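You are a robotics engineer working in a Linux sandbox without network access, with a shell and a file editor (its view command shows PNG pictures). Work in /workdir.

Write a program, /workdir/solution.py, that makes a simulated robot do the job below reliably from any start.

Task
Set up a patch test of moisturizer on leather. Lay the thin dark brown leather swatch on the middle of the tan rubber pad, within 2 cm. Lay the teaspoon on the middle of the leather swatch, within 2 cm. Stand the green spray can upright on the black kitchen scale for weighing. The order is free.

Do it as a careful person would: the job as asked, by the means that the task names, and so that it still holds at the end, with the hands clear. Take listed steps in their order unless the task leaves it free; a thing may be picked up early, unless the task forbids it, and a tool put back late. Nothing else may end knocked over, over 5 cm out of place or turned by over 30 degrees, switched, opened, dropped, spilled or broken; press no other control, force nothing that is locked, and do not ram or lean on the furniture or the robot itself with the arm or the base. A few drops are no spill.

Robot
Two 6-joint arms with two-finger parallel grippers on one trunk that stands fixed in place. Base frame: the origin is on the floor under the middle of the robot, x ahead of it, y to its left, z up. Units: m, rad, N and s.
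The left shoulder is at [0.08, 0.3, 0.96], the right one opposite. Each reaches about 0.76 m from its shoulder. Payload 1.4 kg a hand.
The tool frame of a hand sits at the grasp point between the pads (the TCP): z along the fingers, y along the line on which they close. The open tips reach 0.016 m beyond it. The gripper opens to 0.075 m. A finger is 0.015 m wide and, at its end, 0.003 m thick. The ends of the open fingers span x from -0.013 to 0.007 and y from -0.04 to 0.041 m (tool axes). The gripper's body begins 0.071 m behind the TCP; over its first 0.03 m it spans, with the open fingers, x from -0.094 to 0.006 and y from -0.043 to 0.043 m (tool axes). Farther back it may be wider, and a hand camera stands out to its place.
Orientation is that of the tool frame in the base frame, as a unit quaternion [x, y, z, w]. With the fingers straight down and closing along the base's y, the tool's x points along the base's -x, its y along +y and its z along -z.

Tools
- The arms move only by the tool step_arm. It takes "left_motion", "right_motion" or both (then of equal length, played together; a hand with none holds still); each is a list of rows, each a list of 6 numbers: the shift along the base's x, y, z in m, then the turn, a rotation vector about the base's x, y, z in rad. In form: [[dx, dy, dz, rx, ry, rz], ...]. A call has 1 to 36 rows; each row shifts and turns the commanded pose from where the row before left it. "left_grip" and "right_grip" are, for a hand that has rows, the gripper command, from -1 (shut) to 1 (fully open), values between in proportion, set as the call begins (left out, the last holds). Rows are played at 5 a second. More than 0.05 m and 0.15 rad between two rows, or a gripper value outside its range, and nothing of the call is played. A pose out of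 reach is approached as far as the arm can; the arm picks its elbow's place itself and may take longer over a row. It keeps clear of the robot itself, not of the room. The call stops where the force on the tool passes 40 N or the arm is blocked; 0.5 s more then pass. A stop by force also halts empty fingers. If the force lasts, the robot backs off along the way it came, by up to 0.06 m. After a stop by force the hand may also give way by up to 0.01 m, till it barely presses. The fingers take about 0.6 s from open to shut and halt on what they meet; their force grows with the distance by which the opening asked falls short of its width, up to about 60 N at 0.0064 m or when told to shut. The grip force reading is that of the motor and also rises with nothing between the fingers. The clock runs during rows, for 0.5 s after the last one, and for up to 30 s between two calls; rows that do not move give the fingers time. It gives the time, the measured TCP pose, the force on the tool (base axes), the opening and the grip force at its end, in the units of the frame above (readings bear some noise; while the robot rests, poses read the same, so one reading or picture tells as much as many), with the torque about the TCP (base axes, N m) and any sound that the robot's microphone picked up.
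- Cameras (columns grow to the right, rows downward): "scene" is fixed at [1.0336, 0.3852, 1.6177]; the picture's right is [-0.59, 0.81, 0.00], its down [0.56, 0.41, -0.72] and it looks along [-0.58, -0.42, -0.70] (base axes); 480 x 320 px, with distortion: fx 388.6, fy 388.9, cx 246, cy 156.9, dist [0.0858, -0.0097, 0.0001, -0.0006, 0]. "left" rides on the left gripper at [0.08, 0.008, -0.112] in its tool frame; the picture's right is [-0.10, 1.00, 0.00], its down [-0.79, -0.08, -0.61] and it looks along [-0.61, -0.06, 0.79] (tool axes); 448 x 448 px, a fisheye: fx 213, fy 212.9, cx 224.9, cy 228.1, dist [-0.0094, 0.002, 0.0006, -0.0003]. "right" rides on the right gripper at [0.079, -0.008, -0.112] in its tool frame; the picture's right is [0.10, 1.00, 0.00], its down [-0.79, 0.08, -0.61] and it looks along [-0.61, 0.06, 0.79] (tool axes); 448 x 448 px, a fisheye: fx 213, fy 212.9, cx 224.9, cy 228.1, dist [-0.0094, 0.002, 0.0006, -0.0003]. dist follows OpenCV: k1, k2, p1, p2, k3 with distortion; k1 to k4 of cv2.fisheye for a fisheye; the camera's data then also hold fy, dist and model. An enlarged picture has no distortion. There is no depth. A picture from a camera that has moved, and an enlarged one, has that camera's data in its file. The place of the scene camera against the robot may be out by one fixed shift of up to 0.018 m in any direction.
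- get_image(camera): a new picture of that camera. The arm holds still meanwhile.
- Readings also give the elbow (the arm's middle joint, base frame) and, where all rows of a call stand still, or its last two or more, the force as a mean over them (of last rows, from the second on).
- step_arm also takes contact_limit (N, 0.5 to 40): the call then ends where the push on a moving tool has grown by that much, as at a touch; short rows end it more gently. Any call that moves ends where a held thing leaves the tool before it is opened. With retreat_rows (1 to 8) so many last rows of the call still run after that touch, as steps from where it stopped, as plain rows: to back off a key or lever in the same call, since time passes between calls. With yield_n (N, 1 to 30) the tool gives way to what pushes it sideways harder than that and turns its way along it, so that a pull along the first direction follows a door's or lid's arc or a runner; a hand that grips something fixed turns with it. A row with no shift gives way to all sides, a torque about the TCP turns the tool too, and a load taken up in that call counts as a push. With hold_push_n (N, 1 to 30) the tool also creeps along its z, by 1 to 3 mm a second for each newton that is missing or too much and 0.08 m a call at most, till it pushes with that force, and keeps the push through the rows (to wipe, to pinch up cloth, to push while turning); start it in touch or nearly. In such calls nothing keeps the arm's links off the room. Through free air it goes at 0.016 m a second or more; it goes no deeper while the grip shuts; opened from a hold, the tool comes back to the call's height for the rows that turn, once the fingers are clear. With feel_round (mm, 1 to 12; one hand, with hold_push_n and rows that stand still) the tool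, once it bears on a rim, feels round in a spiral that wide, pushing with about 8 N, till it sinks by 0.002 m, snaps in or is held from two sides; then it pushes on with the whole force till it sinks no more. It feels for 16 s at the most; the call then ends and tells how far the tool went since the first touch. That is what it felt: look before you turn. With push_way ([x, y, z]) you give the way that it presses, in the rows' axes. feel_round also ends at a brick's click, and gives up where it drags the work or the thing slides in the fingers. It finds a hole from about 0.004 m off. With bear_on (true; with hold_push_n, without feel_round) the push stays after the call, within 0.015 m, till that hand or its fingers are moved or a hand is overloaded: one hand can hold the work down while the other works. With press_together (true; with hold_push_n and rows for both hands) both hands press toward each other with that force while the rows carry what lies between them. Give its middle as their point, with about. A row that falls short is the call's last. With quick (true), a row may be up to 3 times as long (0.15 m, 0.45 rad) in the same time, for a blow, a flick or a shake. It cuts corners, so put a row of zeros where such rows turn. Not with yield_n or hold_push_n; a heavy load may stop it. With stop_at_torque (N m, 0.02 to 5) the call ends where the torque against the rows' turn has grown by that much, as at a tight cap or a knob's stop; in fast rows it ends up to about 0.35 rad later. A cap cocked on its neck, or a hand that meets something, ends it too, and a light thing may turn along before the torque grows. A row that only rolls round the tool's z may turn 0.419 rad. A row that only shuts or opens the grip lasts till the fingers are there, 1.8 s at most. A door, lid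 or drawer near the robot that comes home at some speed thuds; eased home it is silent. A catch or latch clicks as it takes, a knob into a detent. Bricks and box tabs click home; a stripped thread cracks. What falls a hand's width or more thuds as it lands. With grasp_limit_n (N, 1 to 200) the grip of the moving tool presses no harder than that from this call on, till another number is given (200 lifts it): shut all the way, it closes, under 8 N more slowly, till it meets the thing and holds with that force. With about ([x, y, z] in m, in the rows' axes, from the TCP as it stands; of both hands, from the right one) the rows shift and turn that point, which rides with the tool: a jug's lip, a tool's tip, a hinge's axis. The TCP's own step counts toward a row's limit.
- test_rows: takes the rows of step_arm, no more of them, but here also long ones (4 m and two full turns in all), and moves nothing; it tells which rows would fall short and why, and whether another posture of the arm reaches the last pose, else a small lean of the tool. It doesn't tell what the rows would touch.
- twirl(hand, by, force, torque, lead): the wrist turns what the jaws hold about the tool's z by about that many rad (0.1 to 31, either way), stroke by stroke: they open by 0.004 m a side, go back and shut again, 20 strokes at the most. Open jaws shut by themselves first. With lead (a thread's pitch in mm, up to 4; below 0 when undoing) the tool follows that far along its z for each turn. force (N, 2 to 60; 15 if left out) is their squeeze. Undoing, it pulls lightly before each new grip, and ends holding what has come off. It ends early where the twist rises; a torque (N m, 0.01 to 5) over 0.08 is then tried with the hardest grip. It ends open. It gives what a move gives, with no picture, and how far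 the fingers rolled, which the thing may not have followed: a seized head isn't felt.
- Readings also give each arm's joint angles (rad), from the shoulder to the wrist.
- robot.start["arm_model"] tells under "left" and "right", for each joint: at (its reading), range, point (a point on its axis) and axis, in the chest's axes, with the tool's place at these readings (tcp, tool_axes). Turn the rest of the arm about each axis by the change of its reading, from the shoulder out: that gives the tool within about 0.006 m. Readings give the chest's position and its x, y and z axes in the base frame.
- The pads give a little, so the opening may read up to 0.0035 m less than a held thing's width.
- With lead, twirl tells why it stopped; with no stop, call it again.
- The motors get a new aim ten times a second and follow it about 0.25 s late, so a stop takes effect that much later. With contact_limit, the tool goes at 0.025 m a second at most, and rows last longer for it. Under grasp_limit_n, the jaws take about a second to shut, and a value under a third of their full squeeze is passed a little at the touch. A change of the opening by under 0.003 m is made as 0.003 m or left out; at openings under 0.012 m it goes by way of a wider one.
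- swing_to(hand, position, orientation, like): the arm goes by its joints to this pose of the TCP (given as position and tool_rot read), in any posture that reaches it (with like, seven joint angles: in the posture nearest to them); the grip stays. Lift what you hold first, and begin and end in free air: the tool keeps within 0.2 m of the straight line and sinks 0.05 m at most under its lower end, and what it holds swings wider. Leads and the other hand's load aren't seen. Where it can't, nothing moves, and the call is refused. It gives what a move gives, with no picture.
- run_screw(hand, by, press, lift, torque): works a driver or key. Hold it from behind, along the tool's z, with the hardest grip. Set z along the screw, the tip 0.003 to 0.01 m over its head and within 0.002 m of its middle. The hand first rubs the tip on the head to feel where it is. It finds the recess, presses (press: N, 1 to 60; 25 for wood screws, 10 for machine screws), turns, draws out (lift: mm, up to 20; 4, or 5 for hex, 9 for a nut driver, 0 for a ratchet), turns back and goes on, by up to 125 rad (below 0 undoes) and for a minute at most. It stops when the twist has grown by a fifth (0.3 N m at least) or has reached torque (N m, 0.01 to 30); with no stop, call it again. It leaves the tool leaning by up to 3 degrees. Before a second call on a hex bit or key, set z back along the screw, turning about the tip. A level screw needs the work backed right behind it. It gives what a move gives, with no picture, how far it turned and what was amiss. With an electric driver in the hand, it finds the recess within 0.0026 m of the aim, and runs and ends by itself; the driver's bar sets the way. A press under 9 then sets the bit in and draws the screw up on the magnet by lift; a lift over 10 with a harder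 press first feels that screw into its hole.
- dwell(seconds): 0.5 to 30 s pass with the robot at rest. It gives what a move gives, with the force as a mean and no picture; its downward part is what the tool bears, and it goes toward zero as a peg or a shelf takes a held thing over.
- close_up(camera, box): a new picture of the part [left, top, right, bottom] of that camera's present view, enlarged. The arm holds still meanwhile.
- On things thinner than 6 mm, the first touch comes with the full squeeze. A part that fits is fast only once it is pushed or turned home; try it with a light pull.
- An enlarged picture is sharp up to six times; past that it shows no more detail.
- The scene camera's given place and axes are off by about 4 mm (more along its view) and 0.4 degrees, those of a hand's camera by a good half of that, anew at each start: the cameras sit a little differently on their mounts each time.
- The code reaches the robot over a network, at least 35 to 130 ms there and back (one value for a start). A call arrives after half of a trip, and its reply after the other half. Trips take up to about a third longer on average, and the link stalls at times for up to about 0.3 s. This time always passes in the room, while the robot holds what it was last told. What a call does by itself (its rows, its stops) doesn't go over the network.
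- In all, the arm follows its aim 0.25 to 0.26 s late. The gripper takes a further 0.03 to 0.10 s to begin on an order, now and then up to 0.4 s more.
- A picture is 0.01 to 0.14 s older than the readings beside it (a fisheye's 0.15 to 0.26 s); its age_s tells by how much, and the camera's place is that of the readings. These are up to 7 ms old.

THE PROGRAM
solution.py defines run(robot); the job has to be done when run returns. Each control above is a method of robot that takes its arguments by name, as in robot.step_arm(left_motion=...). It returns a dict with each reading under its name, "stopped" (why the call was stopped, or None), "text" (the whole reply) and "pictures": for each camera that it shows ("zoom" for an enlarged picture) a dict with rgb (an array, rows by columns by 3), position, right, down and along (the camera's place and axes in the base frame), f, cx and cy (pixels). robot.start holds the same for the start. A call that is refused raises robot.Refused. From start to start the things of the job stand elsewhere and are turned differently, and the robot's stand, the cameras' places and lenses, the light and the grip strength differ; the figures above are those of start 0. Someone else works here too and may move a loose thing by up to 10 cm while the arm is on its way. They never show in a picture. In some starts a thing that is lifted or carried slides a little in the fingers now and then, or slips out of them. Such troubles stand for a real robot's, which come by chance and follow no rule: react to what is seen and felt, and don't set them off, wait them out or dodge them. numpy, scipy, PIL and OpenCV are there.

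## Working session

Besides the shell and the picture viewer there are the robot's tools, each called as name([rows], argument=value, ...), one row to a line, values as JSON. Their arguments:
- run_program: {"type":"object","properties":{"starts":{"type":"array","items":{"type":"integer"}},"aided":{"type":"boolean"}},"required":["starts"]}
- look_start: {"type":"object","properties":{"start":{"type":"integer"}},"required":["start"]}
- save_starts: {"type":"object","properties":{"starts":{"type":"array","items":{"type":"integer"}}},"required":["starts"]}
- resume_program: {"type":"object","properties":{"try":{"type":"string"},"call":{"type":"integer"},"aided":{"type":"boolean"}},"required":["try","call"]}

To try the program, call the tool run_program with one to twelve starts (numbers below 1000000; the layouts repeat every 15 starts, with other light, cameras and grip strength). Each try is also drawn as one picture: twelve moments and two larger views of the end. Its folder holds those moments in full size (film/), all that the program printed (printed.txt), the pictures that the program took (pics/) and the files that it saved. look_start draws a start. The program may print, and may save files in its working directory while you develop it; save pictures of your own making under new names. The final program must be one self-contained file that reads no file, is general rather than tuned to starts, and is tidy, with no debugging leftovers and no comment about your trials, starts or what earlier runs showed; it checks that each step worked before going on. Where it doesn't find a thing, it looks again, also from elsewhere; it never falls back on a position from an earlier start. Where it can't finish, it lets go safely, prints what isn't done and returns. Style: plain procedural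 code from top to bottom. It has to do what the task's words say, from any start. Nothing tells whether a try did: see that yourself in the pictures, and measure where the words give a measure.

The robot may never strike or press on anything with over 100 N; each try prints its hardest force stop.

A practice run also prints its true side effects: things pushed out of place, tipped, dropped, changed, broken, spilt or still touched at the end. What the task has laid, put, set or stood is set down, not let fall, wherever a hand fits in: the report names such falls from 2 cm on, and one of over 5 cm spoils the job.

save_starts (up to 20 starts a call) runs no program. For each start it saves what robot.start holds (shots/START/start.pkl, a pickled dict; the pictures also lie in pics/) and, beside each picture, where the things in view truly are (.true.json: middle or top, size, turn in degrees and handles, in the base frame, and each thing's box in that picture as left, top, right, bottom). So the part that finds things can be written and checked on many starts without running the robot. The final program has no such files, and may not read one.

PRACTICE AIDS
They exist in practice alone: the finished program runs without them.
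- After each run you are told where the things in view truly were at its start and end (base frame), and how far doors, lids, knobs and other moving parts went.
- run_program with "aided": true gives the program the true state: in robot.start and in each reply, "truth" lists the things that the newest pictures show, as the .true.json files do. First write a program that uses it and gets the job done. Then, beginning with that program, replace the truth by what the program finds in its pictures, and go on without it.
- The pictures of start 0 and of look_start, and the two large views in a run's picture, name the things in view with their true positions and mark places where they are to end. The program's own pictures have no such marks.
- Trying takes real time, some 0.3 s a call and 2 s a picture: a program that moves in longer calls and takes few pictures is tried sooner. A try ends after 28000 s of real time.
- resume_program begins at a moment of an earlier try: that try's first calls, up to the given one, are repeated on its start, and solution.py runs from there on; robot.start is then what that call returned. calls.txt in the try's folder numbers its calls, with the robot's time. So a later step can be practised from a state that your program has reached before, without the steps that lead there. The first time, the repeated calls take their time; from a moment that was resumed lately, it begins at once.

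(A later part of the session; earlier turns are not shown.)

```bash
cd /workdir && grep -E "FOUND|JOB" runs/054_start802/log.txt runs/054_start525/log.txt | cut -c1-260; cat parts/30_arm.py parts/40_plan.py
```

```text
runs/054_start802/log.txt:FOUND scene pad ('[562 -65 914]', 80)
runs/054_start802/log.txt:FOUND scene scale ('[844 -198 914]', 0)
runs/054_start802/log.txt:FOUND scene swatch ('[627 -263 1009]', 0)
runs/054_start802/log.txt:FOUND scene can ('[631 -422 914]', -1)
runs/054_start802/log.txt:FOUND scene spoon ('[577 153 914]', 0)
runs/054_start802/log.txt:JOB swatch {'pad': '[562 -65 914]', 'scale': '[844 -198 914]', 'swatch': '[627 -263 1009]', 'pot': '[627 -263 914]', 'can': '[631 -422 914]', 'spoon': '[577 153 914]'}
runs/054_start525/log.txt:FOUND scene pad ('[542 105 914]', 172)
runs/054_start525/log.txt:FOUND scene scale ('[768 -50 914]', -1)
runs/054_start525/log.txt:FOUND scene swatch ('[633 -70 1009]', 0)
runs/054_start525/log.txt:FOUND scene can ('[691 -237 914]', -2)
runs/054_start525/log.txt:FOUND scene spoon ('[635 263 914]', 1)
runs/054_start525/log.txt:JOB swatch {'pad': '[542 105 914]', 'scale': '[768 -50 914]', 'swatch': '[633 -70 1009]', 'pot': '[633 -70 914]', 'can': '[691 -237 914]', 'spoon': '[635 263 914]'}


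# ---------------------------------------------------------------- the arms

BASE = {"left": np.array([0.06, 0.3, 0.96]), "right": np.array([0.06, -0.3, 0.96])}
SHOULDER, UPPER_ARM, FOREARM, WRIST, ELBOW_BEND = 0.02, 0.264, 0.2522, 0.0738, 0.2395
WRIST_TO_TCP = np.array([0.044, 0.0, 0.167])
LOWEST = np.array([-2.5, -1.5, ELBOW_BEND + 0.1, -1.535, -1.535, -2.05])
HIGHEST = np.array([2.5, 2.05, 3.05, 1.535, 1.535, 2.05])
OPEN = 0.075
TIP = 0.016
WIDTH = {"swatch": (0.0006, 0.005), "can": (0.048, 0.056), "spoon": (0.0008, 0.012)}  # the opening on each, well held

# Balls (x, y, z, radius) that cover the gripper's body and the camera on its stalk, in tool axes.
HAND_BALLS = [(x, y, -0.085, 0.022) for x in (-0.012, -0.044, -0.076) for y in (-0.026, 0, 0.026)] + [
    (-0.044, 0, -0.13, 0.035), (-0.044, 0, -0.167, 0.035), (0.005, 0, -0.118, 0.01), (0.03, 0, -0.118, 0.01),
    (0.055, 0, -0.118, 0.01), (0.083, 0, -0.117, 0.018)]

reading = {}  # the robot's latest readings
bias = {}  # for each hand: the shift and the turn from its pose as read to its pose as seen
world = {}  # the pose at which each thing was last seen
table = {}  # where its near edge is
load = {}  # for a hand that holds a thing: its kind and its pose in tool axes
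fallen = set()  # things that have slipped out and have not been set down since


class Setback(Exception):
    """A step did not go as planned, and has to be begun again."""


def tool(hand):
    """The tool's pose as read, corrected by what its camera has seen."""
    shift, twist = bias[hand]
    return (np.array(reading[hand + "_position"]) + shift,
            twist @ Rotation.from_quat(reading[hand + "_tool_rot"]).as_matrix())


def gap(hand):
    return reading[hand + "_finger_gap"]


def hangs_by_neck(hand):
    return hand in load and load[hand][0] == "can" and gap(hand) < WIDTH["can"][0]


def joints(hand, pose):
    """The six joint angles for a tool pose; None where it is too far away."""
    axes = bias[hand][1].T @ pose[1]
    wrist = pose[0] - bias[hand][0] - axes @ WRIST_TO_TCP - BASE[hand]
    swing = heading(wrist)
    flat = turn(-swing * UP) @ axes
    pitch = np.arctan2(-flat[2, 2], flat[0, 2])
    out = np.hypot(wrist[0], wrist[1]) - SHOULDER - WRIST * np.cos(pitch)
    up = wrist[2] + WRIST * np.sin(pitch)
    cosine = (out ** 2 + up ** 2 - UPPER_ARM ** 2 - FOREARM ** 2) / (2 * UPPER_ARM * FOREARM)
    if abs(cosine) > 1:
        return None
    fold = np.arccos(cosine)
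    lean = np.arctan2(out, up) - np.arctan2(FOREARM * np.sin(fold), UPPER_ARM + FOREARM * cosine)
    return np.array([swing, lean, fold + ELBOW_BEND, np.pi / 2 + pitch - lean - fold - ELBOW_BEND,
                     np.arcsin(np.clip(flat[1, 2], -1, 1)), np.arctan2(flat[1, 0], flat[1, 1])])


def posture(hand, q):
    """The tool pose for joint angles, and balls (x, y, z, radius) that cover the arm up to the wrist."""
    swing = turn(q[0] * UP)
    shoulder = BASE[hand] + bias[hand][0] + swing @ [SHOULDER, 0, 0]
    elbow = shoulder + swing @ turn([0, q[1], 0]) @ UP * UPPER_ARM
    knuckle = elbow + swing @ turn([0, q[1] + q[2] - ELBOW_BEND, 0]) @ UP * FOREARM
    link = swing @ turn([0, q[1] + q[2] + q[3], 0])
    wrist = knuckle + link @ UP * WRIST
    axes = link @ turn([-q[4], 0, 0]) @ turn(q[5] * UP)
    points = [*np.linspace(shoulder, elbow, 5)[2:], *np.linspace(elbow, knuckle, 6)[1:], wrist - 0.06 * link[:, 0]]
    return (wrist + axes @ WRIST_TO_TCP, bias[hand][1] @ axes), np.c_[points, np.full(len(points), 0.04)]


def arm_balls(hand, q, opening, held=None):
    """Balls that cover an arm, its hand and what it holds."""
    pose, arm = posture(hand, q)
    balls = HAND_BALLS + [(x, side * (opening / 2 + y), z, radius) for side in (1, -1) for x, y, z, radius in
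                          [(-0.002, 0, 0.011, 0.006), (-0.006, 0.002, -0.012, 0.009),
                           (-0.012, 0.006, -0.035, 0.013), (-0.022, 0.008, -0.056, 0.016)]]
    if held:
        cover = {"can": [(0, 0, z, CAN_RADIUS) for z in (0.026, 0.07, 0.115, 0.16, 0.2)],
                 "swatch": [(x, y, 0, 0.004) for x in np.linspace(-0.07, 0.07, 7) for y in np.linspace(-0.056, 0.056, 6)],
                 "spoon": [(x, 0, 0.012, 0.012) for x in (-0.06, -0.03, 0.03, 0.06)]}[held[0]]
        balls = balls + [(*(held[1][0] + held[1][1] @ ball[:3]), ball[3]) for ball in cover]
    balls = np.array(balls)
    return np.vstack([arm, np.c_[balls[:, :3] @ pose[1].T + pose[0], balls[:, 3]]])


def obstacles(hand, without=()):
    """Upright blocks to keep clear of. Rows: x, y, yaw, half length, half width, rounding, bottom, top."""
    wall = min([-0.62] + [pose[0][1] - 0.1 for pose in world.values()])
    blocks = [(0, wall - 1, 0, 3, 1, 0, 0, 3), (-0.05, 0, 0, 0, 0, 0.06, 0, 3), (-1.25, 0, 0, 1, 3, 0, 0, 3)]
    if "table" not in without:
        blocks.append((0, 0, 0, 3, 3, 0, 0, TABLE))
    sizes = {"pad": (0.075, 0.1, 0, 0.012), "scale": (0.085, 0.11, 0, 0.018), "swatch": (0.074, 0.06, 0, 0.003),
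             "spoon": (0.06, 0, 0.015, 0.014), "pot": (0, 0, 0.037, 0.095), "can": (0, 0, CAN_RADIUS, 0.225)}
    for kind, (place, axes) in world.items():
        if kind in without:
            continue
        if kind == "can" and lying((place, axes)):
            middle = place + 0.11 * axes[:, 2]
            blocks.append((*middle[:2], heading(axes[:, 2]), 0.09, 0, CAN_RADIUS, 0, place[2] + CAN_RADIUS))
        else:
            blocks.append((*place[:2], heading(axes[:, 0]), *sizes[kind][:3], place[2], place[2] + sizes[kind][3]))
    other = "left" if hand == "right" else "right"
    blocks += [(x, y, 0, 0, 0, r, z - r, z + r) for x, y, z, r in arm_balls(other, present_joints(other), OPEN)]
    return np.array(blocks, float)


def present_joints(hand):
    q = reading[hand + "_joint angles"]
    found = joints(hand, tool(hand))
    return found if found is not None else np.array([heading(tool(hand)[0] - BASE[hand]), q[1], q[3], q[4], 0, 0])


def clearance(balls, blocks):
    """The least distance between any ball and any block."""
    dx, dy = balls[:, 0, None] - blocks[:, 0], balls[:, 1, None] - blocks[:, 1]
    cos, sin = np.cos(blocks[:, 2]), np.sin(blocks[:, 2])
    aside = np.hypot(np.maximum(np.abs(dx * cos + dy * sin) - blocks[:, 3], 0),
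                     np.maximum(np.abs(dy * cos - dx * sin) - blocks[:, 4], 0)) - blocks[:, 5]
    over = np.maximum(blocks[:, 6] - balls[:, 2, None], balls[:, 2, None] - blocks[:, 7])
    distance = np.hypot(np.maximum(aside, 0), np.maximum(over, 0)) + np.minimum(np.maximum(aside, over), 0)
    return float((distance - balls[:, 3, None]).min())


def slack(q):
    """How much farther the arm could stretch."""
    return (UPPER_ARM + FOREARM) * (1 - np.cos((q[2] - ELBOW_BEND) / 2))


def room(hand, poses, blocks, opening, held=None):
    """The least room at these tool poses, to obstacles and to the arm's limits; below 0 where one fails."""
    angles = [joints(hand, pose) for pose in poses]
    if any(q is None for q in angles):
        return -1.0
    spare = min(min(0.15 * np.minimum(q - LOWEST, HIGHEST - q).min(), 4 * slack(q)) for q in angles)
    return spare if spare < 0 else min(spare, *(clearance(arm_balls(hand, q, opening, held), blocks) for q in angles))


def play(robot, hand, poses, opening=None, still=1, **options):
    """Lead the tool through poses, as far as it can reach them."""
    poses = [tool(hand)] + list(poses)
    rows = [[*map(float, b[0] - a[0]), *map(float, turn_between(a[1], b[1]))] for a, b in zip(poses, poses[1:])]
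    rows += [[0.0] * 6] * still
    if opening is not None:
        options[hand + "_grip"] = float(2 * opening / OPEN - 1)
    for first in range(0, len(rows), 36):
        before = gap(hand)
        reading.update(robot.step_arm(**{hand + "_motion": rows[first:first + 36]}, **options))
        if hand in load and gap(hand) < WIDTH[load[hand][0]][0] / 2:
            kind, in_hand = load.pop(hand)
            world[kind] = join(tool(hand), in_hand)
            fallen.add(kind)
            raise Setback(f"the {kind} has slipped out of the {hand} hand")
        if hangs_by_neck(hand) and gap(hand) < before - 0.002:
            raise Setback("the can has slid down in the fingers")
        if reading["stopped"]:
            raise Setback(f"the {hand} arm was stopped: {reading['stopped']}")
        if "out of reach" in reading["text"]:
            return


def straight(start, end, step):
    twist = turn_between(start[1], end[1])
    count = int(max(np.linalg.norm(end[0] - start[0]) / step, np.linalg.norm(twist) / min(5 * step, 0.12))) + 1
    return [(start[0] + (end[0] - start[0]) * t, turn(twist * t) @ start[1]) for t in np.arange(1, count + 1) / count]


def move(robot, hand, pose, step=0.015, within=0.003, opening=None):
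    """Go straight to a pose, and make up for what the soft joints fall short."""
    for _ in range(3):
        play(robot, hand, straight(tool(hand), pose, step), opening)
        if np.linalg.norm(tool(hand)[0] - pose[0]) < within:
            return
    if np.linalg.norm(tool(hand)[0] - pose[0]) > 0.015 + within:
        raise Setback(f"the {hand} arm does not get where it should")


def way(*stops):
    """Joint angles from each stop to the next."""
    return np.vstack([np.linspace(a, b, int(np.abs(b - a).max() / 0.04) + 2)[1:] for a, b in zip(stops, stops[1:])])


def detours(hand, start, goal):
    """Indirect ways between two postures: with the arm drawn back, with the tool level, and by scattered stops."""
    drawn_back = [np.array([0, -a, b, a - b + c, 0, 0]) for a, b, c in [
        (0, 0, 0), (0.08, 0.05, 0), (0.2, 0, 0), (0.2, 0.25, 0), (0.3, 0.4, 0), (0.5, 0.3, 0), (0.6, 0.8, 0),
        (0.9, 0.8, 0), (0.4, 0, -0.4)]]
    stops = [[start + a, goal + b] for a, b in itertools.product(drawn_back, repeat=2)]
    ends = [posture(hand, q)[0] for q in (start, goal)]
    for rise, t in itertools.product((0, 0.015, 0.03, 0.06), (0, 0.3)):
        z = max(pose[0][2] for pose in ends) + rise
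        stops.append([joints(hand, (at_height(a[0] + t * (b[0] - a[0]), z), a[1])) for a, b in (ends, ends[::-1])])
    rng = np.random.default_rng(0)
    stops += [[start + t * (goal - start) + rng.normal(size=6) * [0.3, 0.4, 0.4, 0.4, 0.2, 0] for t in shares]
              for shares in [(0.5,), (0.2, 0.8)] * 60]
    return [way(start, *np.clip(between, LOWEST + [0.05, 0.05, 0.4, 0.05, 0.05, 0.05], HIGHEST - 0.05), goal)
            for between in stops if all(q is not None for q in between)]


def route(hand, goal, opening):
    """Joint angles along a short, low way to the goal that keeps clear of everything known."""
    start, held = present_joints(hand), load.get(hand)
    blocks = obstacles(hand, held[:1] if held else ())
    ends = [clearance(arm_balls(hand, q, opening, held), blocks) for q in (start, goal)]

    def shortfall(path, enough=0.035):
        """How far the way comes nearer to things than it should; at its ends it may be as near as they are."""
        steps = np.arange(len(path))
        wanted = np.minimum(enough, np.minimum(ends[0] + 0.002 * steps, ends[1] + 0.002 * steps[::-1]) - 0.004)
        return max(need - clearance(arm_balls(hand, q, opening, held), blocks) for q, need in zip(path, wanted))

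    def cost(path):
        return len(path) + (200 * max(posture(hand, q)[0][0][2] for q in path[::3]) if held else 0)

    best = (shortfall(way(start, goal)), way(start, goal))
    for path in sorted(detours(hand, start, goal), key=cost) if best[0] > 0 else []:
        best = min(best, (shortfall(path), path), key=lambda pair: pair[0])
        if best[0] <= 0:
            break
    if shortfall(best[1], 0.01) > 0:
        raise Setback(f"no clear way for the {hand} arm")
    return best[1]


def travel(robot, hand, pose, opening=None, within=0.006):
    """Go to a pose through free air."""
    goal, step = joints(hand, pose), 0.02 if hand in load else 0.04
    if goal is None:
        raise Setback(f"out of the {hand} arm's reach")
    for _ in range(3):
        poses = [tool(hand)]
        path = [posture(hand, q)[0] for q in route(hand, goal, max(gap(hand), opening or 0))]
        for here, ahead in zip(path, path[1:] + [None]):
            if (ahead is None or np.linalg.norm(ahead[0] - poses[-1][0]) > step
                    or np.linalg.norm(turn_between(poses[-1][1], ahead[1])) > 0.11):
                poses += straight(poses[-1], here, step)
        play(robot, hand, poses[1:], opening)
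        short = np.linalg.norm(tool(hand)[0] - pose[0])
        if short < within:
            return
        if short < 0.04:
            return move(robot, hand, pose, within=within)
    raise Setback(f"the {hand} arm does not get where it should")


# ---------------------------------------------------------------- choosing grips

SWATCH_DIP, SWATCH_LETGO_DIP = 14 * DEG, 24 * DEG
CAN_GRIP_HEIGHT = 0.118
ARCH = np.array([-0.004, 0, 0.009])  # where the spoon's handle is pinched


def best_of(options, what):
    """The option with the highest worth, from (room, liking, option); room counts up to 0.025."""
    options = [(min(spare, 0.025) + liking, option) for spare, liking, option in options if spare > 0.002]
    if not options:
        raise Setback(f"no way to {what}")
    return max(options, key=lambda pair: pair[0])


def outside(kind, places):
    """How far places lie beyond a flat thing's outline, as seen from above; below 0 within it."""
    sides = ConvexHull(SHAPE[kind][:, :2]).equations
    return ((np.asarray(places) - world[kind][0]) @ world[kind][1][:, :2] @ sides[:, :2].T + sides[:, 2]).max(-1)


def overlap(kind, pose, other):
    """How far a thing at this pose reaches over another."""
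    points = SHAPE[kind] @ pose[1].T + pose[0]
    return -outside(other, np.linspace(points[:, None], points, 6)).min()


def run_to(kind, start, direction, limit, beyond):
    """How far it is along a line until one is this far beyond a thing's outline, or back within that."""
    steps = np.arange(0, limit + 0.001, 0.001)
    out = outside(kind, start + steps[:, None] * direction) > beyond
    return min(steps[out != out[0]], default=limit)


def awkward(hand, pose):
    """A small cost for a wrist that is bent sideways and for an arm that is nearly straight."""
    q = joints(hand, pose)
    return 0.0 if q is None else 0.005 * abs(q[4]) + 0.3 * max(0.04 - slack(q), 0)


def yaws_toward(hand, place, step=10):
    return heading(place - BASE[hand]) + np.arange(-60, 61, step) * DEG


def swatch_laid(in_hand, yaw):
    """The held swatch's pose on the pad's middle, with the fingers toward yaw."""
    return at_height(world["pad"][0], PAD_TOP), turn((yaw - heading(in_hand[1][2])) * UP)


def swatch_laying(in_hand, yaw):
    """Tool poses that lay the held swatch on the pad's middle: far edge down, near edge down, fingers out."""
    laid, ahead = swatch_laid(in_hand, yaw), level(yaw)
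    flat = join(laid, inverse(in_hand))
    hinge = np.cross(UP, ahead)
    far = laid[0] + ahead * (SHAPE["swatch"] @ laid[1].T @ ahead).max()
    dip = turn(SWATCH_DIP * hinge)
    leaning = (far + dip @ (flat[0] - far), dip @ flat[1])
    axes = pointing(yaw, SWATCH_LETGO_DIP, np.sign(flat[1][2, 1]) * np.pi / 2)
    low = (at_height(flat[0] - 0.004 * ahead, PAD_TOP + 0.022), axes)
    return leaning, low, moved(low, -0.05 * ahead)


def plan_swatch_laying(hand, in_hand):
    """The worth of the best way to lay the held swatch, and the fingers' yaw for it."""
    blocks, options = obstacles(hand, ("swatch", "pad")), []
    for yaw in yaws_toward(hand, world["pad"][0]):
        leaning, low, out = swatch_laying(in_hand, yaw)
        spare = min(room(hand, [moved(leaning, 0.02 * UP), moved(leaning, 0.07 * UP)], blocks, 0, ("swatch", in_hand)),
                    room(hand, [moved(pose, 0.01 * UP) for pose in (low, out)] + [moved(out, 0.1 * UP)], blocks, 0.02))
        askew = abs(swatch_laid(in_hand, yaw)[1][:, 0] @ world["pad"][1][:, 0])
        options.append((spare, -awkward(hand, leaning) - 0.003 * askew, yaw))
    return best_of(options, "lay the swatch on the pad")


def plan_swatch_grip():
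    """The hand and the tool pose, in the swatch's frame, to take it by its faces where it overhangs."""
    swatch, options = world["swatch"], []
    for hand in BASE:
        blocks = obstacles(hand, ("swatch", "pot"))
        for roll in (np.pi / 2, -np.pi / 2):
            grips = []
            for yaw, aside in itertools.product(yaws_toward(hand, swatch[0]), (-0.03, 0, 0.03)):
                ahead = swatch[1].T @ level(yaw)
                tip = aside * np.cross(UP, ahead) - np.sqrt(0.056 ** 2 - aside ** 2) * ahead
                place = swatch[0] + swatch[1] @ tip
                depth = run_to("swatch", place, -level(yaw), 0.1, 0)
                if depth < 0.022 or outside("swatch", place) > -0.016:
                    continue
                grip = (tip - (TIP + max(depth - 0.032, 0)) * ahead + 0.001 * UP, pointing(heading(ahead), 0, roll))
                pose = join(swatch, grip)
                spare = min(room(hand, [pose, backed(pose, 0.06), backed(pose, 0, 0.05)], blocks, 0.06),
                            room(hand, [backed(pose, 0.06, 0.05)], blocks, 0) - 0.005)
                grips.append((spare, -awkward(hand, pose) + 0.3 * min(depth, 0.03) - 0.05 * abs(aside), grip))
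            try:
                worth, grip = best_of(grips, "grip the swatch")
                options.append((1, worth + plan_swatch_laying(hand, inverse(grip))[0], (hand, grip)))
            except Setback:
                continue
    return best_of(options, "take the swatch to the pad")[1]


def swatch_strokes(goal):
    """Ways for a fingertip to slide the lying swatch toward a goal: (what it gains, where it lands, its stroke).

    It pushes square on a rear edge, on the pad or up to the pad, or else drags on top, where it slips part of the way.
    """
    middle, axes = world["swatch"]
    offset, length = at_height(goal - middle, 0), apart(goal, middle)
    on_top = middle - 0.025 * offset / length + 0.002 * UP
    strokes = [(min(0.15 * length, 0.006), on_top, offset * min(1.8, 0.07 / length))]
    for quarter, aside in itertools.product(range(4), (0, 0.015, -0.015)):
        ahead = level(heading(axes[:, 0]) + quarter * np.pi / 2)
        edge = middle + aside * np.cross(UP, ahead) - SHAPE["swatch"][:, quarter % 2].max() * ahead
        need = np.clip(offset @ ahead, 0, 0.09)
        if outside("pad", edge - 0.011 * ahead) < -0.002:
            start, stroke = at_height(edge - 0.011 * ahead, PAD_TOP), need + 0.006
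        elif outside("pad", edge) > 0.008:
            need = run_to("pad", edge, ahead, need, 0.004)
            start, stroke = at_height(edge - 0.024 * ahead, TABLE), need + 0.017
        else:
            continue
        if need > 0.004:
            strokes.append((length - apart(offset, need * ahead) - 0.1 * abs(aside), start, stroke * ahead))
    return strokes


def plan_swatch_slide(goal):
    """The hand, the tool pose at which its shut fingertips land, and their stroke, to slide the swatch."""
    options = []
    for (gain, start, stroke), hand in itertools.product(swatch_strokes(goal), BASE):
        blocks = obstacles(hand, ("swatch", "pad", "table"))
        for pitch, yaw in itertools.product(np.arange(45, 91, 7.5) * DEG, yaws_toward(hand, start, 20)):
            axes = pointing(yaw, pitch)
            pose = (start - TIP * axes[:, 2], axes)
            path = [moved(pose, t * stroke) for t in (0, 0.33, 0.67, 1)]
            spare = room(hand, path + [backed(pose, 0.03, 0.03), moved(path[-1], 0.03 * UP)], blocks, 0)
            options.append((spare, 2 * gain + 0.03 * pitch - awkward(hand, pose), (hand, pose, stroke)))
    return best_of(options, "slide the swatch")[1]


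def scale_pan():
    """The middle of the weighing pan. The scale's display is at its -y end."""
    return join(world["scale"], (np.array([0, 0.018, 0.018]), np.eye(3)))[0]


def on_pan(place, within):
    return np.abs((place - scale_pan()) @ world["scale"][1])[:2].max() < within


def over_scale(hand, pose):
    """Where a can is held before it is stood at this tool pose: higher, and nearer to the shoulder."""
    return moved(pose, 0.04 * UP - 0.02 * level(heading(pose[0] - BASE[hand])))


def can_standings(hand, in_hand, blocks, lean, doubt):
    """Options (room, liking, the can's pose) to set the held can on the pan, with its top leaning toward the arm."""
    options = []
    for dx, dy in itertools.product(np.arange(-0.048 - doubt, 0.041, 0.008), (-0.032, -0.016, 0, 0.016, 0.032)):
        foot, off_middle = scale_pan() + world["scale"][1] @ [dx, dy, 0], np.hypot(abs(dx) + 0.6 * doubt, dy)
        for yaw in heading(foot - BASE[hand]) + np.arange(-30, 31, 7.5) * DEG:
            stood = (foot, turn(lean * np.cross(level(yaw), UP)) @ turn((yaw - heading(in_hand[1][2])) * UP))
            pose = join(stood, inverse(in_hand))
            spare = room(hand, [pose, over_scale(hand, pose), backed(pose, 0.06, 0.02)], blocks, OPEN)
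            options.append((spare, -awkward(hand, pose) - 14 * off_middle ** 2 - 1.6 * lean ** 2, stood))
    return options


def plan_can_standing(hand, in_hand, start, doubt=0.0, leans=(0,)):
    """The worth of the best way to stand the held can on the scale from a tool pose, and the can's pose there.

    The scale's distance may be out by doubt. A slight lean adds reach; the can rights itself when it is let go.
    """
    blocks, options, start = obstacles(hand, ("can", "scale")), [], joints(hand, start)
    for lean in leans:
        if all(min(spare, 0.025) + liking < 0.01 for spare, liking, stood in options):
            options += can_standings(hand, in_hand, blocks, lean, doubt)
    options = sorted((o for o in options if o[0] > 0), key=lambda o: -min(o[0], 0.025) - o[1])[:25]
    for k, (spare, liking, stood) in enumerate(options):
        path = way(start, joints(hand, over_scale(hand, join(stood, inverse(in_hand))))) if start is not None else []
        blocked = any(clearance(arm_balls(hand, q, 0.05, ("can", in_hand)), blocks) < 0 for q in path[::2])
        options[k] = (spare, liking - 0.012 * blocked, stood)
    return best_of(options, "stand the can on the scale")


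def plan_can_rest(hand, in_hand):
    """The held can's pose on the nearest clear place, on the table or on the scale."""
    can, options = join(tool(hand), in_hand), []
    blocks = {TABLE: obstacles(hand, ("can", "table")), SCALE_TOP: obstacles(hand, ("can", "table", "scale"))}
    for dx, dy in itertools.product(np.arange(-0.09, 0.091, 0.01), repeat=2):
        foot = can[0] + [dx, dy, 0]
        z = SCALE_TOP if on_pan(foot, 0.04) else TABLE
        stood = (at_height(foot, z), turn(np.cross(can[1][:, 2], UP)) @ can[1])
        pose = join(stood, inverse(in_hand))
        if foot[0] > min(world["can"][0][0], world["pad"][0][0]) - 0.03:
            spare = room(hand, [pose, moved(pose, 0.03 * UP)], blocks[z], OPEN, ("can", in_hand))
            options.append((spare - 0.006, -np.hypot(dx, dy), stood))
    return best_of(options, "put the can down")[1]


def can_nearing(hand, pose, back):
    """A tool pose drawn back from a grip on the can: level where it stands, and less steep where it lies."""
    if pose[1][2, 2] > -0.5:
        return moved(pose, -back * level(heading(pose[1][:, 2])))
    rise = 10 * back * max(-pose[1][2, 2] - 0.7, 0) * np.cross(level(heading(pose[0] - BASE[hand])), UP)
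    return backed((pose[0], turn(rise) @ pose[1]), back)


def can_grips(hand, can, pitch, blocks, height=CAN_GRIP_HEIGHT, roll=0.0):
    """Options (room, liking, tool pose in the can's frame) to grip a can; the fingers dip footward by pitch."""
    options = []
    for yaw in (-0.22, 0, 0.22) if lying(can) else yaws_toward(hand, can[0]) - heading(can[1][:, 0]):
        grip = backed((height * UP, pointing(yaw, pitch, roll)), 0.004 * lying(can))
        pose = join(can, grip)
        path = [can_nearing(hand, pose, back) for back in (0, 0.05, 0.1)] + [moved(pose, 0.04 * UP)]
        options.append((room(hand, path, blocks, OPEN), -awkward(hand, pose), grip))
    return options


def plan_can_grip():
    """The hand and the tool pose, in the can's frame, to take it round its body so that it can be stood."""
    can, options = world["can"], []
    for hand, pitch in itertools.product(BASE, np.array([0, 4, 8, 12, 16]) * DEG):
        try:
            blocks = obstacles(hand, ("can", "table") if lying(can) else ("can",))
            worth, grip = best_of(can_grips(hand, can, pitch, blocks), "grip the can")
            lifted = moved(join(can, grip), 0.04 * UP)
            options.append((1, worth + plan_can_standing(hand, inverse(grip), lifted, 0.024)[0], (hand, grip)))
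        except Setback:
            continue
    return best_of(options, "take the can to the scale")[1]


def plan_can_relay(hand, in_hand):
    """The worth of the best place to lay the held can so that it can be taken from straight above, and its pose there."""
    blocks, options = obstacles(hand, ("can", "table")), []
    for dx, dy, yaw in itertools.product((0.05, 0.08, 0.11, 0.14), np.arange(-0.15, 0.16, 0.05),
                                         np.arange(-120, 121, 15) * DEG):
        can = lying_can(np.array([table["edge"] + dx, BASE[hand][1] + dy, TABLE]), yaw)
        pose = join(can, inverse(in_hand))
        spare = room(hand, [pose, moved(pose, 0.04 * UP), backed(pose, 0.05)], blocks, OPEN, ("can", in_hand))
        if spare > 0:
            spare = min(spare, max(option[0] for option in can_grips(hand, can, 4 * DEG, blocks)))
            options.append((spare, 0.05 * dx - 0.01 * apart(can[0], world["can"][0]) - awkward(hand, pose), can))
    return best_of(options, "lay the can within easy reach")


def plan_can_fetch():
    """The hand and the tool pose, in the can's frame, to take a lying can in a way that only serves to move it."""
    options = []
    styles = [(-52, 0.035, 0), (-45, 0.06, 0), (-30, 0.07, 0), (-15, 0.07, 0), (0, 0.07, 0)]
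    styles += [(pitch, CAN_GRIP_HEIGHT, np.pi) for pitch in (0, 15, 30, 45)]
    for hand, (pitch, height, roll) in itertools.product(BASE, styles):
        try:
            grips = can_grips(hand, world["can"], pitch * DEG, obstacles(hand, ("can", "table")), height, roll)
            worth, grip = best_of(grips, "grip the can")
            options.append((1, worth + plan_can_relay(hand, inverse(grip))[0] + 0.1 * height, (hand, grip)))
        except Setback:
            continue
    return best_of(options, "take up the lying can")[1]


def spoon_laying(in_hand, axes):
    """The tool pose, with these axes, at which the held spoon lies on the middle of the swatch."""
    return world["swatch"][0] + 0.002 * UP - axes @ in_hand[0], axes


def plan_spoon_laying(hand, in_hand, axes, tilts=(0,)):
    """The worth of the best way to turn the tool's axes to lay the spoon, and the axes then."""
    blocks, options = obstacles(hand, ("spoon", "swatch", "pad", "table")), []
    along = axes @ in_hand[1][:, 0]
    hinge = np.cross(UP, level(heading(along)))
    for yaw, tilt in itertools.product(np.arange(0, 360, 10) * DEG, tilts):
        pose = spoon_laying(in_hand, turn(yaw * UP) @ turn((np.arcsin(along[2]) + tilt) * hinge) @ axes)
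        spare = room(hand, [pose, moved(pose, 0.035 * UP), backed(pose, 0.03, 0.04)], blocks, 0.03, ("spoon", in_hand))
        across = abs(np.sin(heading(along) + yaw - heading(world["swatch"][1][:, 0])))
        options.append((spare, -awkward(hand, pose) - 0.012 * max(across - 0.5, 0) - 0.4 * abs(tilt), pose[1]))
    return best_of(options, "lay the spoon on the swatch")


def plan_spoon_grip():
    """The hand and the tool pose, in the spoon's frame, to pinch the arch of its handle."""
    spoon, options = world["spoon"], []
    for hand, pitch, yaw, roll in itertools.product(BASE, np.arange(45, 91, 5) * DEG, (0, np.pi), (0, np.pi)):
        axes = pointing(yaw, pitch, roll)
        grip = (at_height(ARCH, 0.002) - TIP * axes[:, 2], axes)
        pose = join(spoon, grip)
        spare = room(hand, [pose, moved(pose, 0.04 * UP), backed(pose, 0.03, 0.04)],
                     obstacles(hand, ("spoon", "swatch", "pad", "table")), 0.04)
        try:
            if spare > 0:
                liking = plan_spoon_laying(hand, inverse(grip), pose[1])[0] - awkward(hand, pose)
                options.append((spare, liking - 0.01 * abs(pitch - 70 * DEG), (hand, grip)))
        except Setback:
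            continue
    return best_of(options, "take the spoon to the swatch")[1]
```

```bash
cd /workdir && cat parts/50_find.py
```

```text
# ---------------------------------------------------------------- finding things

# The share of a thing's outline that has to be seen, and the share at which no other place is tried.
ENOUGH = {"pad": 0.45, "scale": 0.45, "swatch": 0.45, "can": 0.55, "spoon": 0.45}
SURE = {"pad": 0.65, "scale": 0.7, "swatch": 0.8, "can": 0.72, "spoon": 0.8}
SLABS = ("pad", "scale")
FLAT = ("swatch", *SLABS)
NEARBY = (0.008, 0.008, 0.008, 0, 0, 0.06)
HAND_ERROR = np.array([0.013, 0.013, 0.008, 0.04, 0.04, 0.04])
latest = {}  # each camera's latest whole picture, as it came
missed = []  # poses at which the spoon seemed to lie, but could not be taken


def placed(camera, picture):
    """A hand's picture with the camera where the tool is taken to be."""
    if camera == "scene":
        return picture
    twist, place = bias[camera][1], np.array(reading[camera + "_position"])
    return dict(picture, position=tool(camera)[0] + twist @ (picture["position"] - place),
                **{axis: twist @ picture[axis] for axis in ("right", "down", "along")})


def look(robot, camera, white=None):
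    reply = robot.get_image(camera=camera)
    latest[camera] = develop(placed(camera, reply["pictures"][camera]), white)
    return latest[camera]


def close_view(robot, camera, kind, pose, margin=0.03):
    """An enlarged picture of a thing; None where that place is out of the camera's sight."""
    whole = latest[camera]
    pixels = project(whole, SHAPE[kind] @ pose[1].T + pose[0])
    if in_picture(whole, pixels).mean() < 0.4:
        return None
    if camera != "scene":
        return whole
    border = margin * whole["f"] / np.linalg.norm(pose[0] - whole["position"])
    corners = np.clip([pixels.min(0) - border, pixels.max(0) + border], 0, whole["rgb"].shape[1::-1])
    reply = robot.close_up(camera=camera, box=[int(v) for v in corners.ravel()])
    return develop(reply["pictures"]["zoom"], whole["white"])


def ground_under(place, kinds):
    """The height of the table, or of the first of these flat things that lies at a place."""
    for kind in kinds:
        if kind in world and world[kind][0][2] < TABLE + 0.03 and outside(kind, place) < 0:
            return world[kind][0][2] + SHAPE[kind][:, 2].max()
    return TABLE


def surface(kind, pose):
    """The height of a resting thing's own origin; the mean of both levels where the swatch lies across an edge."""
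    if kind == "can":
        middle = pose[0] + 0.09 * lying(pose) * pose[1][:, 2]
        return ground_under(middle, FLAT) + CAN_RADIUS * lying(pose)
    if kind != "swatch":
        return TABLE
    if raised(pose) and ("pot" not in world or apart(pose[0], world["pot"][0]) < (0.035 if kind in fallen else 0.11)):
        return POT_TOP
    z = ground_under(pose[0], SLABS)
    return z + 0.008 * (z == TABLE and "pad" in world and overlap(kind, pose, "pad") > 0.003)


def spoon_resting(pose, eye):
    """The spoon's pose with the end of its handle and its bowl each slid onto the ground, along lines from an eye."""
    feet = []
    for x in (-0.058, 0.046):
        foot = pose[0] + x * pose[1][:, 0]
        slid = [foot + (foot - eye) * (z - foot[2]) / (foot - eye)[2] for z in (PAD_TOP, TABLE)]
        z = ground_under(np.mean(slid, 0), FLAT)
        feet.append(foot + (foot - eye) * (z - foot[2]) / (foot - eye)[2])
    along = (feet[1] - feet[0]) / np.linalg.norm(feet[1] - feet[0])
    return np.mean(feet, 0) + 0.006 * along, turn(np.cross(pose[1][:, 0], along)) @ pose[1]


def settled(kind, pose):
    """The pose in which a thing would come to rest from this one."""
    if kind == "can" and lying(pose):
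        axes = pointing(heading(pose[1][:, 2]), 0)
    else:
        axes = turn(heading(pose[1][:, 0]) * UP)
    if kind == "spoon":
        return spoon_resting((pose[0], axes), pose[0] + 10 * UP)
    return at_height(pose[0], surface(kind, (pose[0], axes))), axes


def resting(view, kind, pose):
    """A fitted pose slid along the line of sight onto what the thing rests on."""
    if kind == "spoon":
        return spoon_resting(pose, view["position"])
    ray = pose[0] + pose[1] @ SHAPE[kind].mean(0) - view["position"]
    return moved(pose, ray * (surface(kind, pose) - pose[0][2]) / ray[2])


def face_scale(view, pose):
    """The scale's pose turned so that its display is at the -y end."""
    strip = np.array([[(x, y, 0.018) for x in np.linspace(-0.025, 0.025, 15) for y in (-0.09, -0.085, -0.08)]])
    poses = [pose, (pose[0], turn(np.pi * UP) @ pose[1])]
    tones = [sample(view["tone"], project(view, strip @ axes.T + place))[0] for place, axes in poses]
    return poses[int(np.argmax([np.mean(tone[:, 0] - 4 * tone[:, 1]) for tone in tones]))]


def fits_both_ways(view, kind, guess, spread):
    """A list of fits: one from the guess, and where a thing's two ends may be mistaken for each other, one turned round."""
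    found = [fit(view, kind, guess, spread)]
    if kind in ("swatch", "spoon") or kind == "can" and lying(guess):
        place, axes = found[0][0]
        found.append(fit(view, kind, (place + 0.21 * (kind == "can") * axes[:, 2], turn(np.pi * UP) @ axes), spread))
    return found


def times_missed(spoon):
    """How often the spoon could not be taken at about this pose."""
    return sum(apart(spoon[0], place) < 0.02 and spoon[1][:, 0] @ axes[:, 0] > 0.9 for place, axes in missed)


def measure(robot, camera, kind, guess):
    """A resting thing's pose from a close view near the guess, and the share of its outline seen."""
    view = close_view(robot, camera, kind, guess)
    if view is None:
        return guess, 0.0
    spread, found = NEARBY if camera == "scene" else (0.006, 0.006, 0.001, 0, 0, 0.06), []
    if kind == "spoon":
        guess, spread = resting(view, kind, guess), np.add(spread, (0, 0, 0, 0.12, 0.12, 0))
    for fitted, share in fits_both_ways(view, kind, guess, spread):
        pose = resting(view, kind, fitted)
        if kind == "swatch":
            share *= leathery(view, fitted)
        if kind == "spoon":
            share -= 0.2 * min(times_missed(pose), 2)
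        if kind == "scale":  # the grippers are just as black
            pose, share = face_scale(view, pose), min(share * black_at_ends(view, pose), in_plain_sight(view, kind, pose))
        found.append((pose, share))
    return max(found, key=lambda pair: pair[1])


def spoon_guesses(robot, camera):
    """Rough poses of the spoon: from round where it last was, from the whole picture, and from enlarged parts of that."""
    last = [world["spoon"][0]] if "spoon" in world else []
    parts = [world["pad"][0]] if "pad" in world else []
    parts += [np.array([table["edge"] + x, y, TABLE]) for x in (0.08, 0.24) for y in (0.3, 0.5, 0.1, -0.1)]
    for place in last + [None] + parts if camera == "scene" else [None]:
        view = latest[camera] if place is None else close_view(robot, camera, "pad", (place, np.eye(3)), 0.04)
        found = candidates(view, "spoon", TABLE + 0.004, table["edge"], 5 if place is None else 2) if view else []
        yield from (pose for score, pose in found if score > max(0.3 * found[0][0], 0.03))


def guesses(view, kind):
    """Rough poses of a thing from a whole picture, the likeliest first."""
    found = candidates(view, kind, PAD_TOP if kind == "swatch" else TABLE, table["edge"], 10)
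    if kind == "scale":
        found = [(score * in_plain_sight(view, kind, pose), pose) for score, pose in found]
    found = sorted(found, key=lambda pair: -pair[0])[:3 if kind in SLABS else 2]
    if kind == "swatch":
        found += candidates(view, kind, POT_TOP, table["edge"], 2)
    if kind == "can":
        found += candidates(view, kind, TABLE, table["edge"], 3, upright=True)
    else:
        turned = itertools.product(found, [90]) if kind in SLABS else itertools.product(found[:1], range(30, 180, 30))
        found += [(score, (place, turn(angle * DEG * UP) @ axes)) for (score, (place, axes)), angle in turned]
    ranked = []
    for score, pose in found:
        if score > 0.25 * max(pair[0] for pair in found):
            upright = kind == "can" and not lying(pose)
            loose = 0.025 if upright else 0.018 if kind in SLABS else 0.007
            pose, share = fit(view, kind, pose, (loose, loose, 0.005, 0, 0, 0 if upright else 0.06))
            ranked.append((score ** 0.5 * share + (upright or raised(pose)), pose))
            if upright:  # with its foot hidden, it stands nearer than it seems
                ranked.append((1, moved(pose, 0.06 * level(heading(view["position"] - pose[0])))))
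    return [pose for worth, pose in sorted(ranked, key=lambda pair: -pair[0])]


def find(robot, camera, kind):
    """A thing's pose by a camera's latest picture: where it last was, else anywhere. None where it is not seen."""
    pose, share = measure(robot, camera, kind, settled(kind, world[kind])) if kind in world else (None, 0.0)
    if share >= SURE[kind]:
        return pose
    to_beat = max(share + 0.1, 0.62 if kind == "spoon" else 0)
    for guess in spoon_guesses(robot, camera) if kind == "spoon" else guesses(latest[camera], kind):
        if kind == "can" and lying(guess) and share > 0.4 and not lying(pose):
            break  # the upper part of a standing can looks much like a lying one
        other = measure(robot, camera, kind, guess)
        if apart(other[0][0], guess[0]) > 0.015:
            other = measure(robot, camera, kind, other[0])
        if other[1] > to_beat:
            pose, share = other
            to_beat = share
        if share >= SURE[kind] + 0.15 * (kind in SLABS):  # two sides of a slab also fit when it is turned across
            break
    doubted = kind == "spoon" and camera == "scene" and missed
    return pose if share >= (SURE if doubted else ENOUGH)[kind] else None


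def note(kind, pose):
    world[kind] = pose
    if kind == "swatch" and raised(pose) and kind not in fallen:
        world["pot"] = (at_height(pose[0], TABLE), np.eye(3))


def survey(robot):
    """Note where the scene camera sees the things that no hand holds. Gives those that it does not see."""
    view, unseen = look(robot, "scene"), []
    table.setdefault("edge", table_edge(view))
    for kind in SHAPE:
        if kind not in [held[0] for held in load.values()]:
            pose = find(robot, "scene", kind)
            if pose is None:
                unseen.append(kind)
            else:
                note(kind, pose)
    return unseen


def confirm(robot, kind):
    """Raise a setback where a thing is seen to have left its place."""
    pose, share = measure(robot, "scene", kind, world[kind])
    if share < SURE[kind]:
        look(robot, "scene")
        pose = find(robot, "scene", kind)
    if pose is not None and apart(pose[0], world[kind][0]) > (0.016 if kind == "scale" else 0.008):
        note(kind, pose)
        raise Setback(f"the {kind} has been moved")


def correct_hand(hand, change):
    """The hand's camera sees the things moved by this change: the tool is truly moved the other way."""
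    now = tool(hand)
    true = join(inverse(change), now)
    bias[hand] = (bias[hand][0] + true[0] - now[0], true[1] @ now[1].T @ bias[hand][1])


def landmarks(view, hand, without=None):
    """The known things at rest that a hand's picture should show."""
    held = load[hand][0] if hand in load else None
    return {kind: pose for kind, pose in world.items() if kind in SHAPE and kind not in (held, without)
            and in_picture(view, project(view, SHAPE[kind] @ pose[1].T + pose[0])).mean() > 0.3}


def orient_hand(robot, hand, without=None):
    """Correct where the tool is taken to be, by whatever known things its camera sees."""
    view = look(robot, hand)
    things = landmarks(view, hand, without)
    if things:
        change, shares = fit_together(view, things, view["position"], HAND_ERROR)
        if max(shares.values()) > 0.5:
            correct_hand(hand, change)


def locate_hand(robot, hand, kind, loose=1.0):
    """Correct where the tool is taken to be: by all that its camera sees, then by the thing that it is to work on.

    Later looks from closer by are less loose. They show little of the table, and the hand shades the thing.
    """
    view = look(robot, hand, latest[hand]["white"] if loose < 1 else None)
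    things = landmarks(view, hand)
    if kind not in things:
        raise Setback(f"the {kind} is out of the {hand} hand's sight")
    change, shares = fit_together(view, things, view["position"], loose * HAND_ERROR)
    seen, share = fit(view, kind, join(change, world[kind]), (0.003, 0.003, 0.002, 0.004, 0.004, 0.01))
    if kind == "spoon" and share < SURE[kind]:
        propped, better = fit(view, kind, seen, (0.004, 0.004, 0.003, 0.06, 0.06, 0.07))
        if better > max(share + 0.12, 0.6):
            seen, share, world[kind] = propped, better, join(inverse(change), propped)
    if max(share, shares[kind]) < (0.3 if kind == "swatch" else ENOUGH[kind]) * (1 + loose) / 2:
        if kind == "spoon":
            missed.append(world[kind])
        raise Setback(f"the {hand} hand does not see the {kind} where it should be")
    correct_hand(hand, join(seen, inverse(world[kind])))


def between_fingers(hand, seen_from):
    """How far along the tool's y the latest picture, taken at that tool pose, shows the middle between the fingers."""
    view, shifts = latest[hand], np.linspace(-0.005, 0.005, 41)

    def brightness(y):
        points = np.array([[(-0.005, y + shift, z) for z in np.linspace(-0.008, 0.012, 12)] for shift in shifts])
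        return sample(view["tone"], project(view, points @ seen_from[1].T + seen_from[0]))[..., 0].mean(1)

    steps = [brightness(side * (gap(hand) / 2 - 0.001)) - brightness(side * (gap(hand) / 2 + 0.001)) for side in (1, -1)]
    edges = [shifts[step.argmax()] for step in steps if step.max() > 0.2]
    return np.mean(edges) if len(edges) == 2 and np.ptp(edges) < 0.003 else 0.0


def see_load(robot, hand, camera, spread):
    """Measure how the held thing sits in the hand."""
    kind, in_hand = load[hand]
    guess = join(tool(hand), in_hand)
    view = close_view(robot, camera, kind, guess, 0.04) if camera == "scene" else look(robot, hand)
    if view is not None:
        change, shares = fit_together(view, {kind: guess}, tool(hand)[0], spread)
        if shares[kind] >= ENOUGH[kind]:
            load[hand] = (kind, join(inverse(tool(hand)), join(change, guess)))


def hidden(hand, q, places):
    """The share of these places on the table that an arm in this posture hides from the scene camera."""
    eye, balls = latest["scene"]["position"], arm_balls(hand, q, OPEN)
    rays = places.reshape(-1, 3) - eye
    rays /= np.linalg.norm(rays, axis=1, keepdims=True)
    beside = np.linalg.norm(np.cross(rays[:, None], balls[:, :3] - eye), axis=-1) - balls[:, 3]
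    return (beside.min(1) < 0.01).mean()


def in_plain_sight(view, kind, pose):
    """The share of a flat thing at this pose that the arms do not now hide from a camera."""
    if view.get("model") == "fisheye":
        return 1.0
    places = pose[0] + np.sqrt(np.linspace(0.1, 0.9, 5))[:, None, None] * (SHAPE[kind] @ pose[1].T)
    return max(1 - sum(hidden(hand, present_joints(hand), places) for hand in BASE), 0.0)


def folded(hand, swing):
    """Joint angles with the hand drawn in and high, turned outward by swing."""
    return np.array([swing if hand == "left" else -swing, -0.35, 1.75, 1.2, 0, 0])


def craned(hand, swing):
    """Joint angles with the hand's camera high up and looking inward, the arm turned outward by swing."""
    side = 1 if hand == "left" else -1
    return np.array([side * swing, -0.1, 1.05, 1.3, 0, side * 1.85])


def park(robot, hand):
    """Fold an arm away, where it hides least."""
    blocks, work_area = obstacles(hand), grid(TABLE, 0.04)[5:18, 5:31]

    def cost(q):
        return hidden(hand, q, work_area) + 0.01 * abs(q[0]) + (clearance(arm_balls(hand, q, OPEN), blocks) < 0.05)

    goal = min((folded(hand, swing) for swing in (0.2, 0.5, 0.8, 1.1, 1.4, -0.2)), key=cost)
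    if np.abs(present_joints(hand) - goal).max() > 0.15:
        travel(robot, hand, posture(hand, goal)[0], within=0.03)
    bias[hand] = (bias[hand][0], np.eye(3))


def lookouts(kind):
    """Hands and tool poses from which to look for a thing."""
    if kind != "spoon":
        stances = [(craned, -0.35), (craned, 0.2), (folded, -0.4)]
        return [(hand, posture(hand, stance(hand, swing))[0]) for stance, swing in stances for hand in BASE]
    poses, places = [], [world[kind][0]] if kind in world else []
    places += [np.array([table["edge"] + x, y, TABLE]) for y in (0.3, 0.5, 0.1, -0.1) for x in (0.08, 0.22)]
    for place in places:
        hand = min(BASE, key=lambda h: apart(BASE[h], place))
        yaw = heading(place - BASE[hand])
        over = at_height(place - 0.04 * level(yaw), TABLE + 0.13)
        views = [(over, pointing(yaw, pitch * DEG)) for pitch in (60, 50, 40)]
        poses += [(hand, pose) for pose in views if room(hand, [pose], obstacles(hand), OPEN) > 0.015][:1]
    return poses


def search(robot, kind):
    """Look for a thing with the hands' cameras, until it is seen clearly from nearby. Tells whether it was found."""
    best, best_worth = None, 0.0
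    for hand, lookout in lookouts(kind):
        try:
            travel(robot, hand, lookout, opening=OPEN, within=0.03)
        except Setback:
            continue
        orient_hand(robot, hand, kind)
        eye = look(robot, hand)["position"]
        pose = find(robot, hand, kind)
        worth = measure(robot, hand, kind, pose)[1] - max(apart(pose[0], eye) - 0.5, 0) if pose else 0.0
        if worth > best_worth:
            best, best_worth = pose, worth
        park(robot, hand)
        if best_worth >= SURE[kind]:
            break
    if best is not None:
        note(kind, best)
    return best is not None
```

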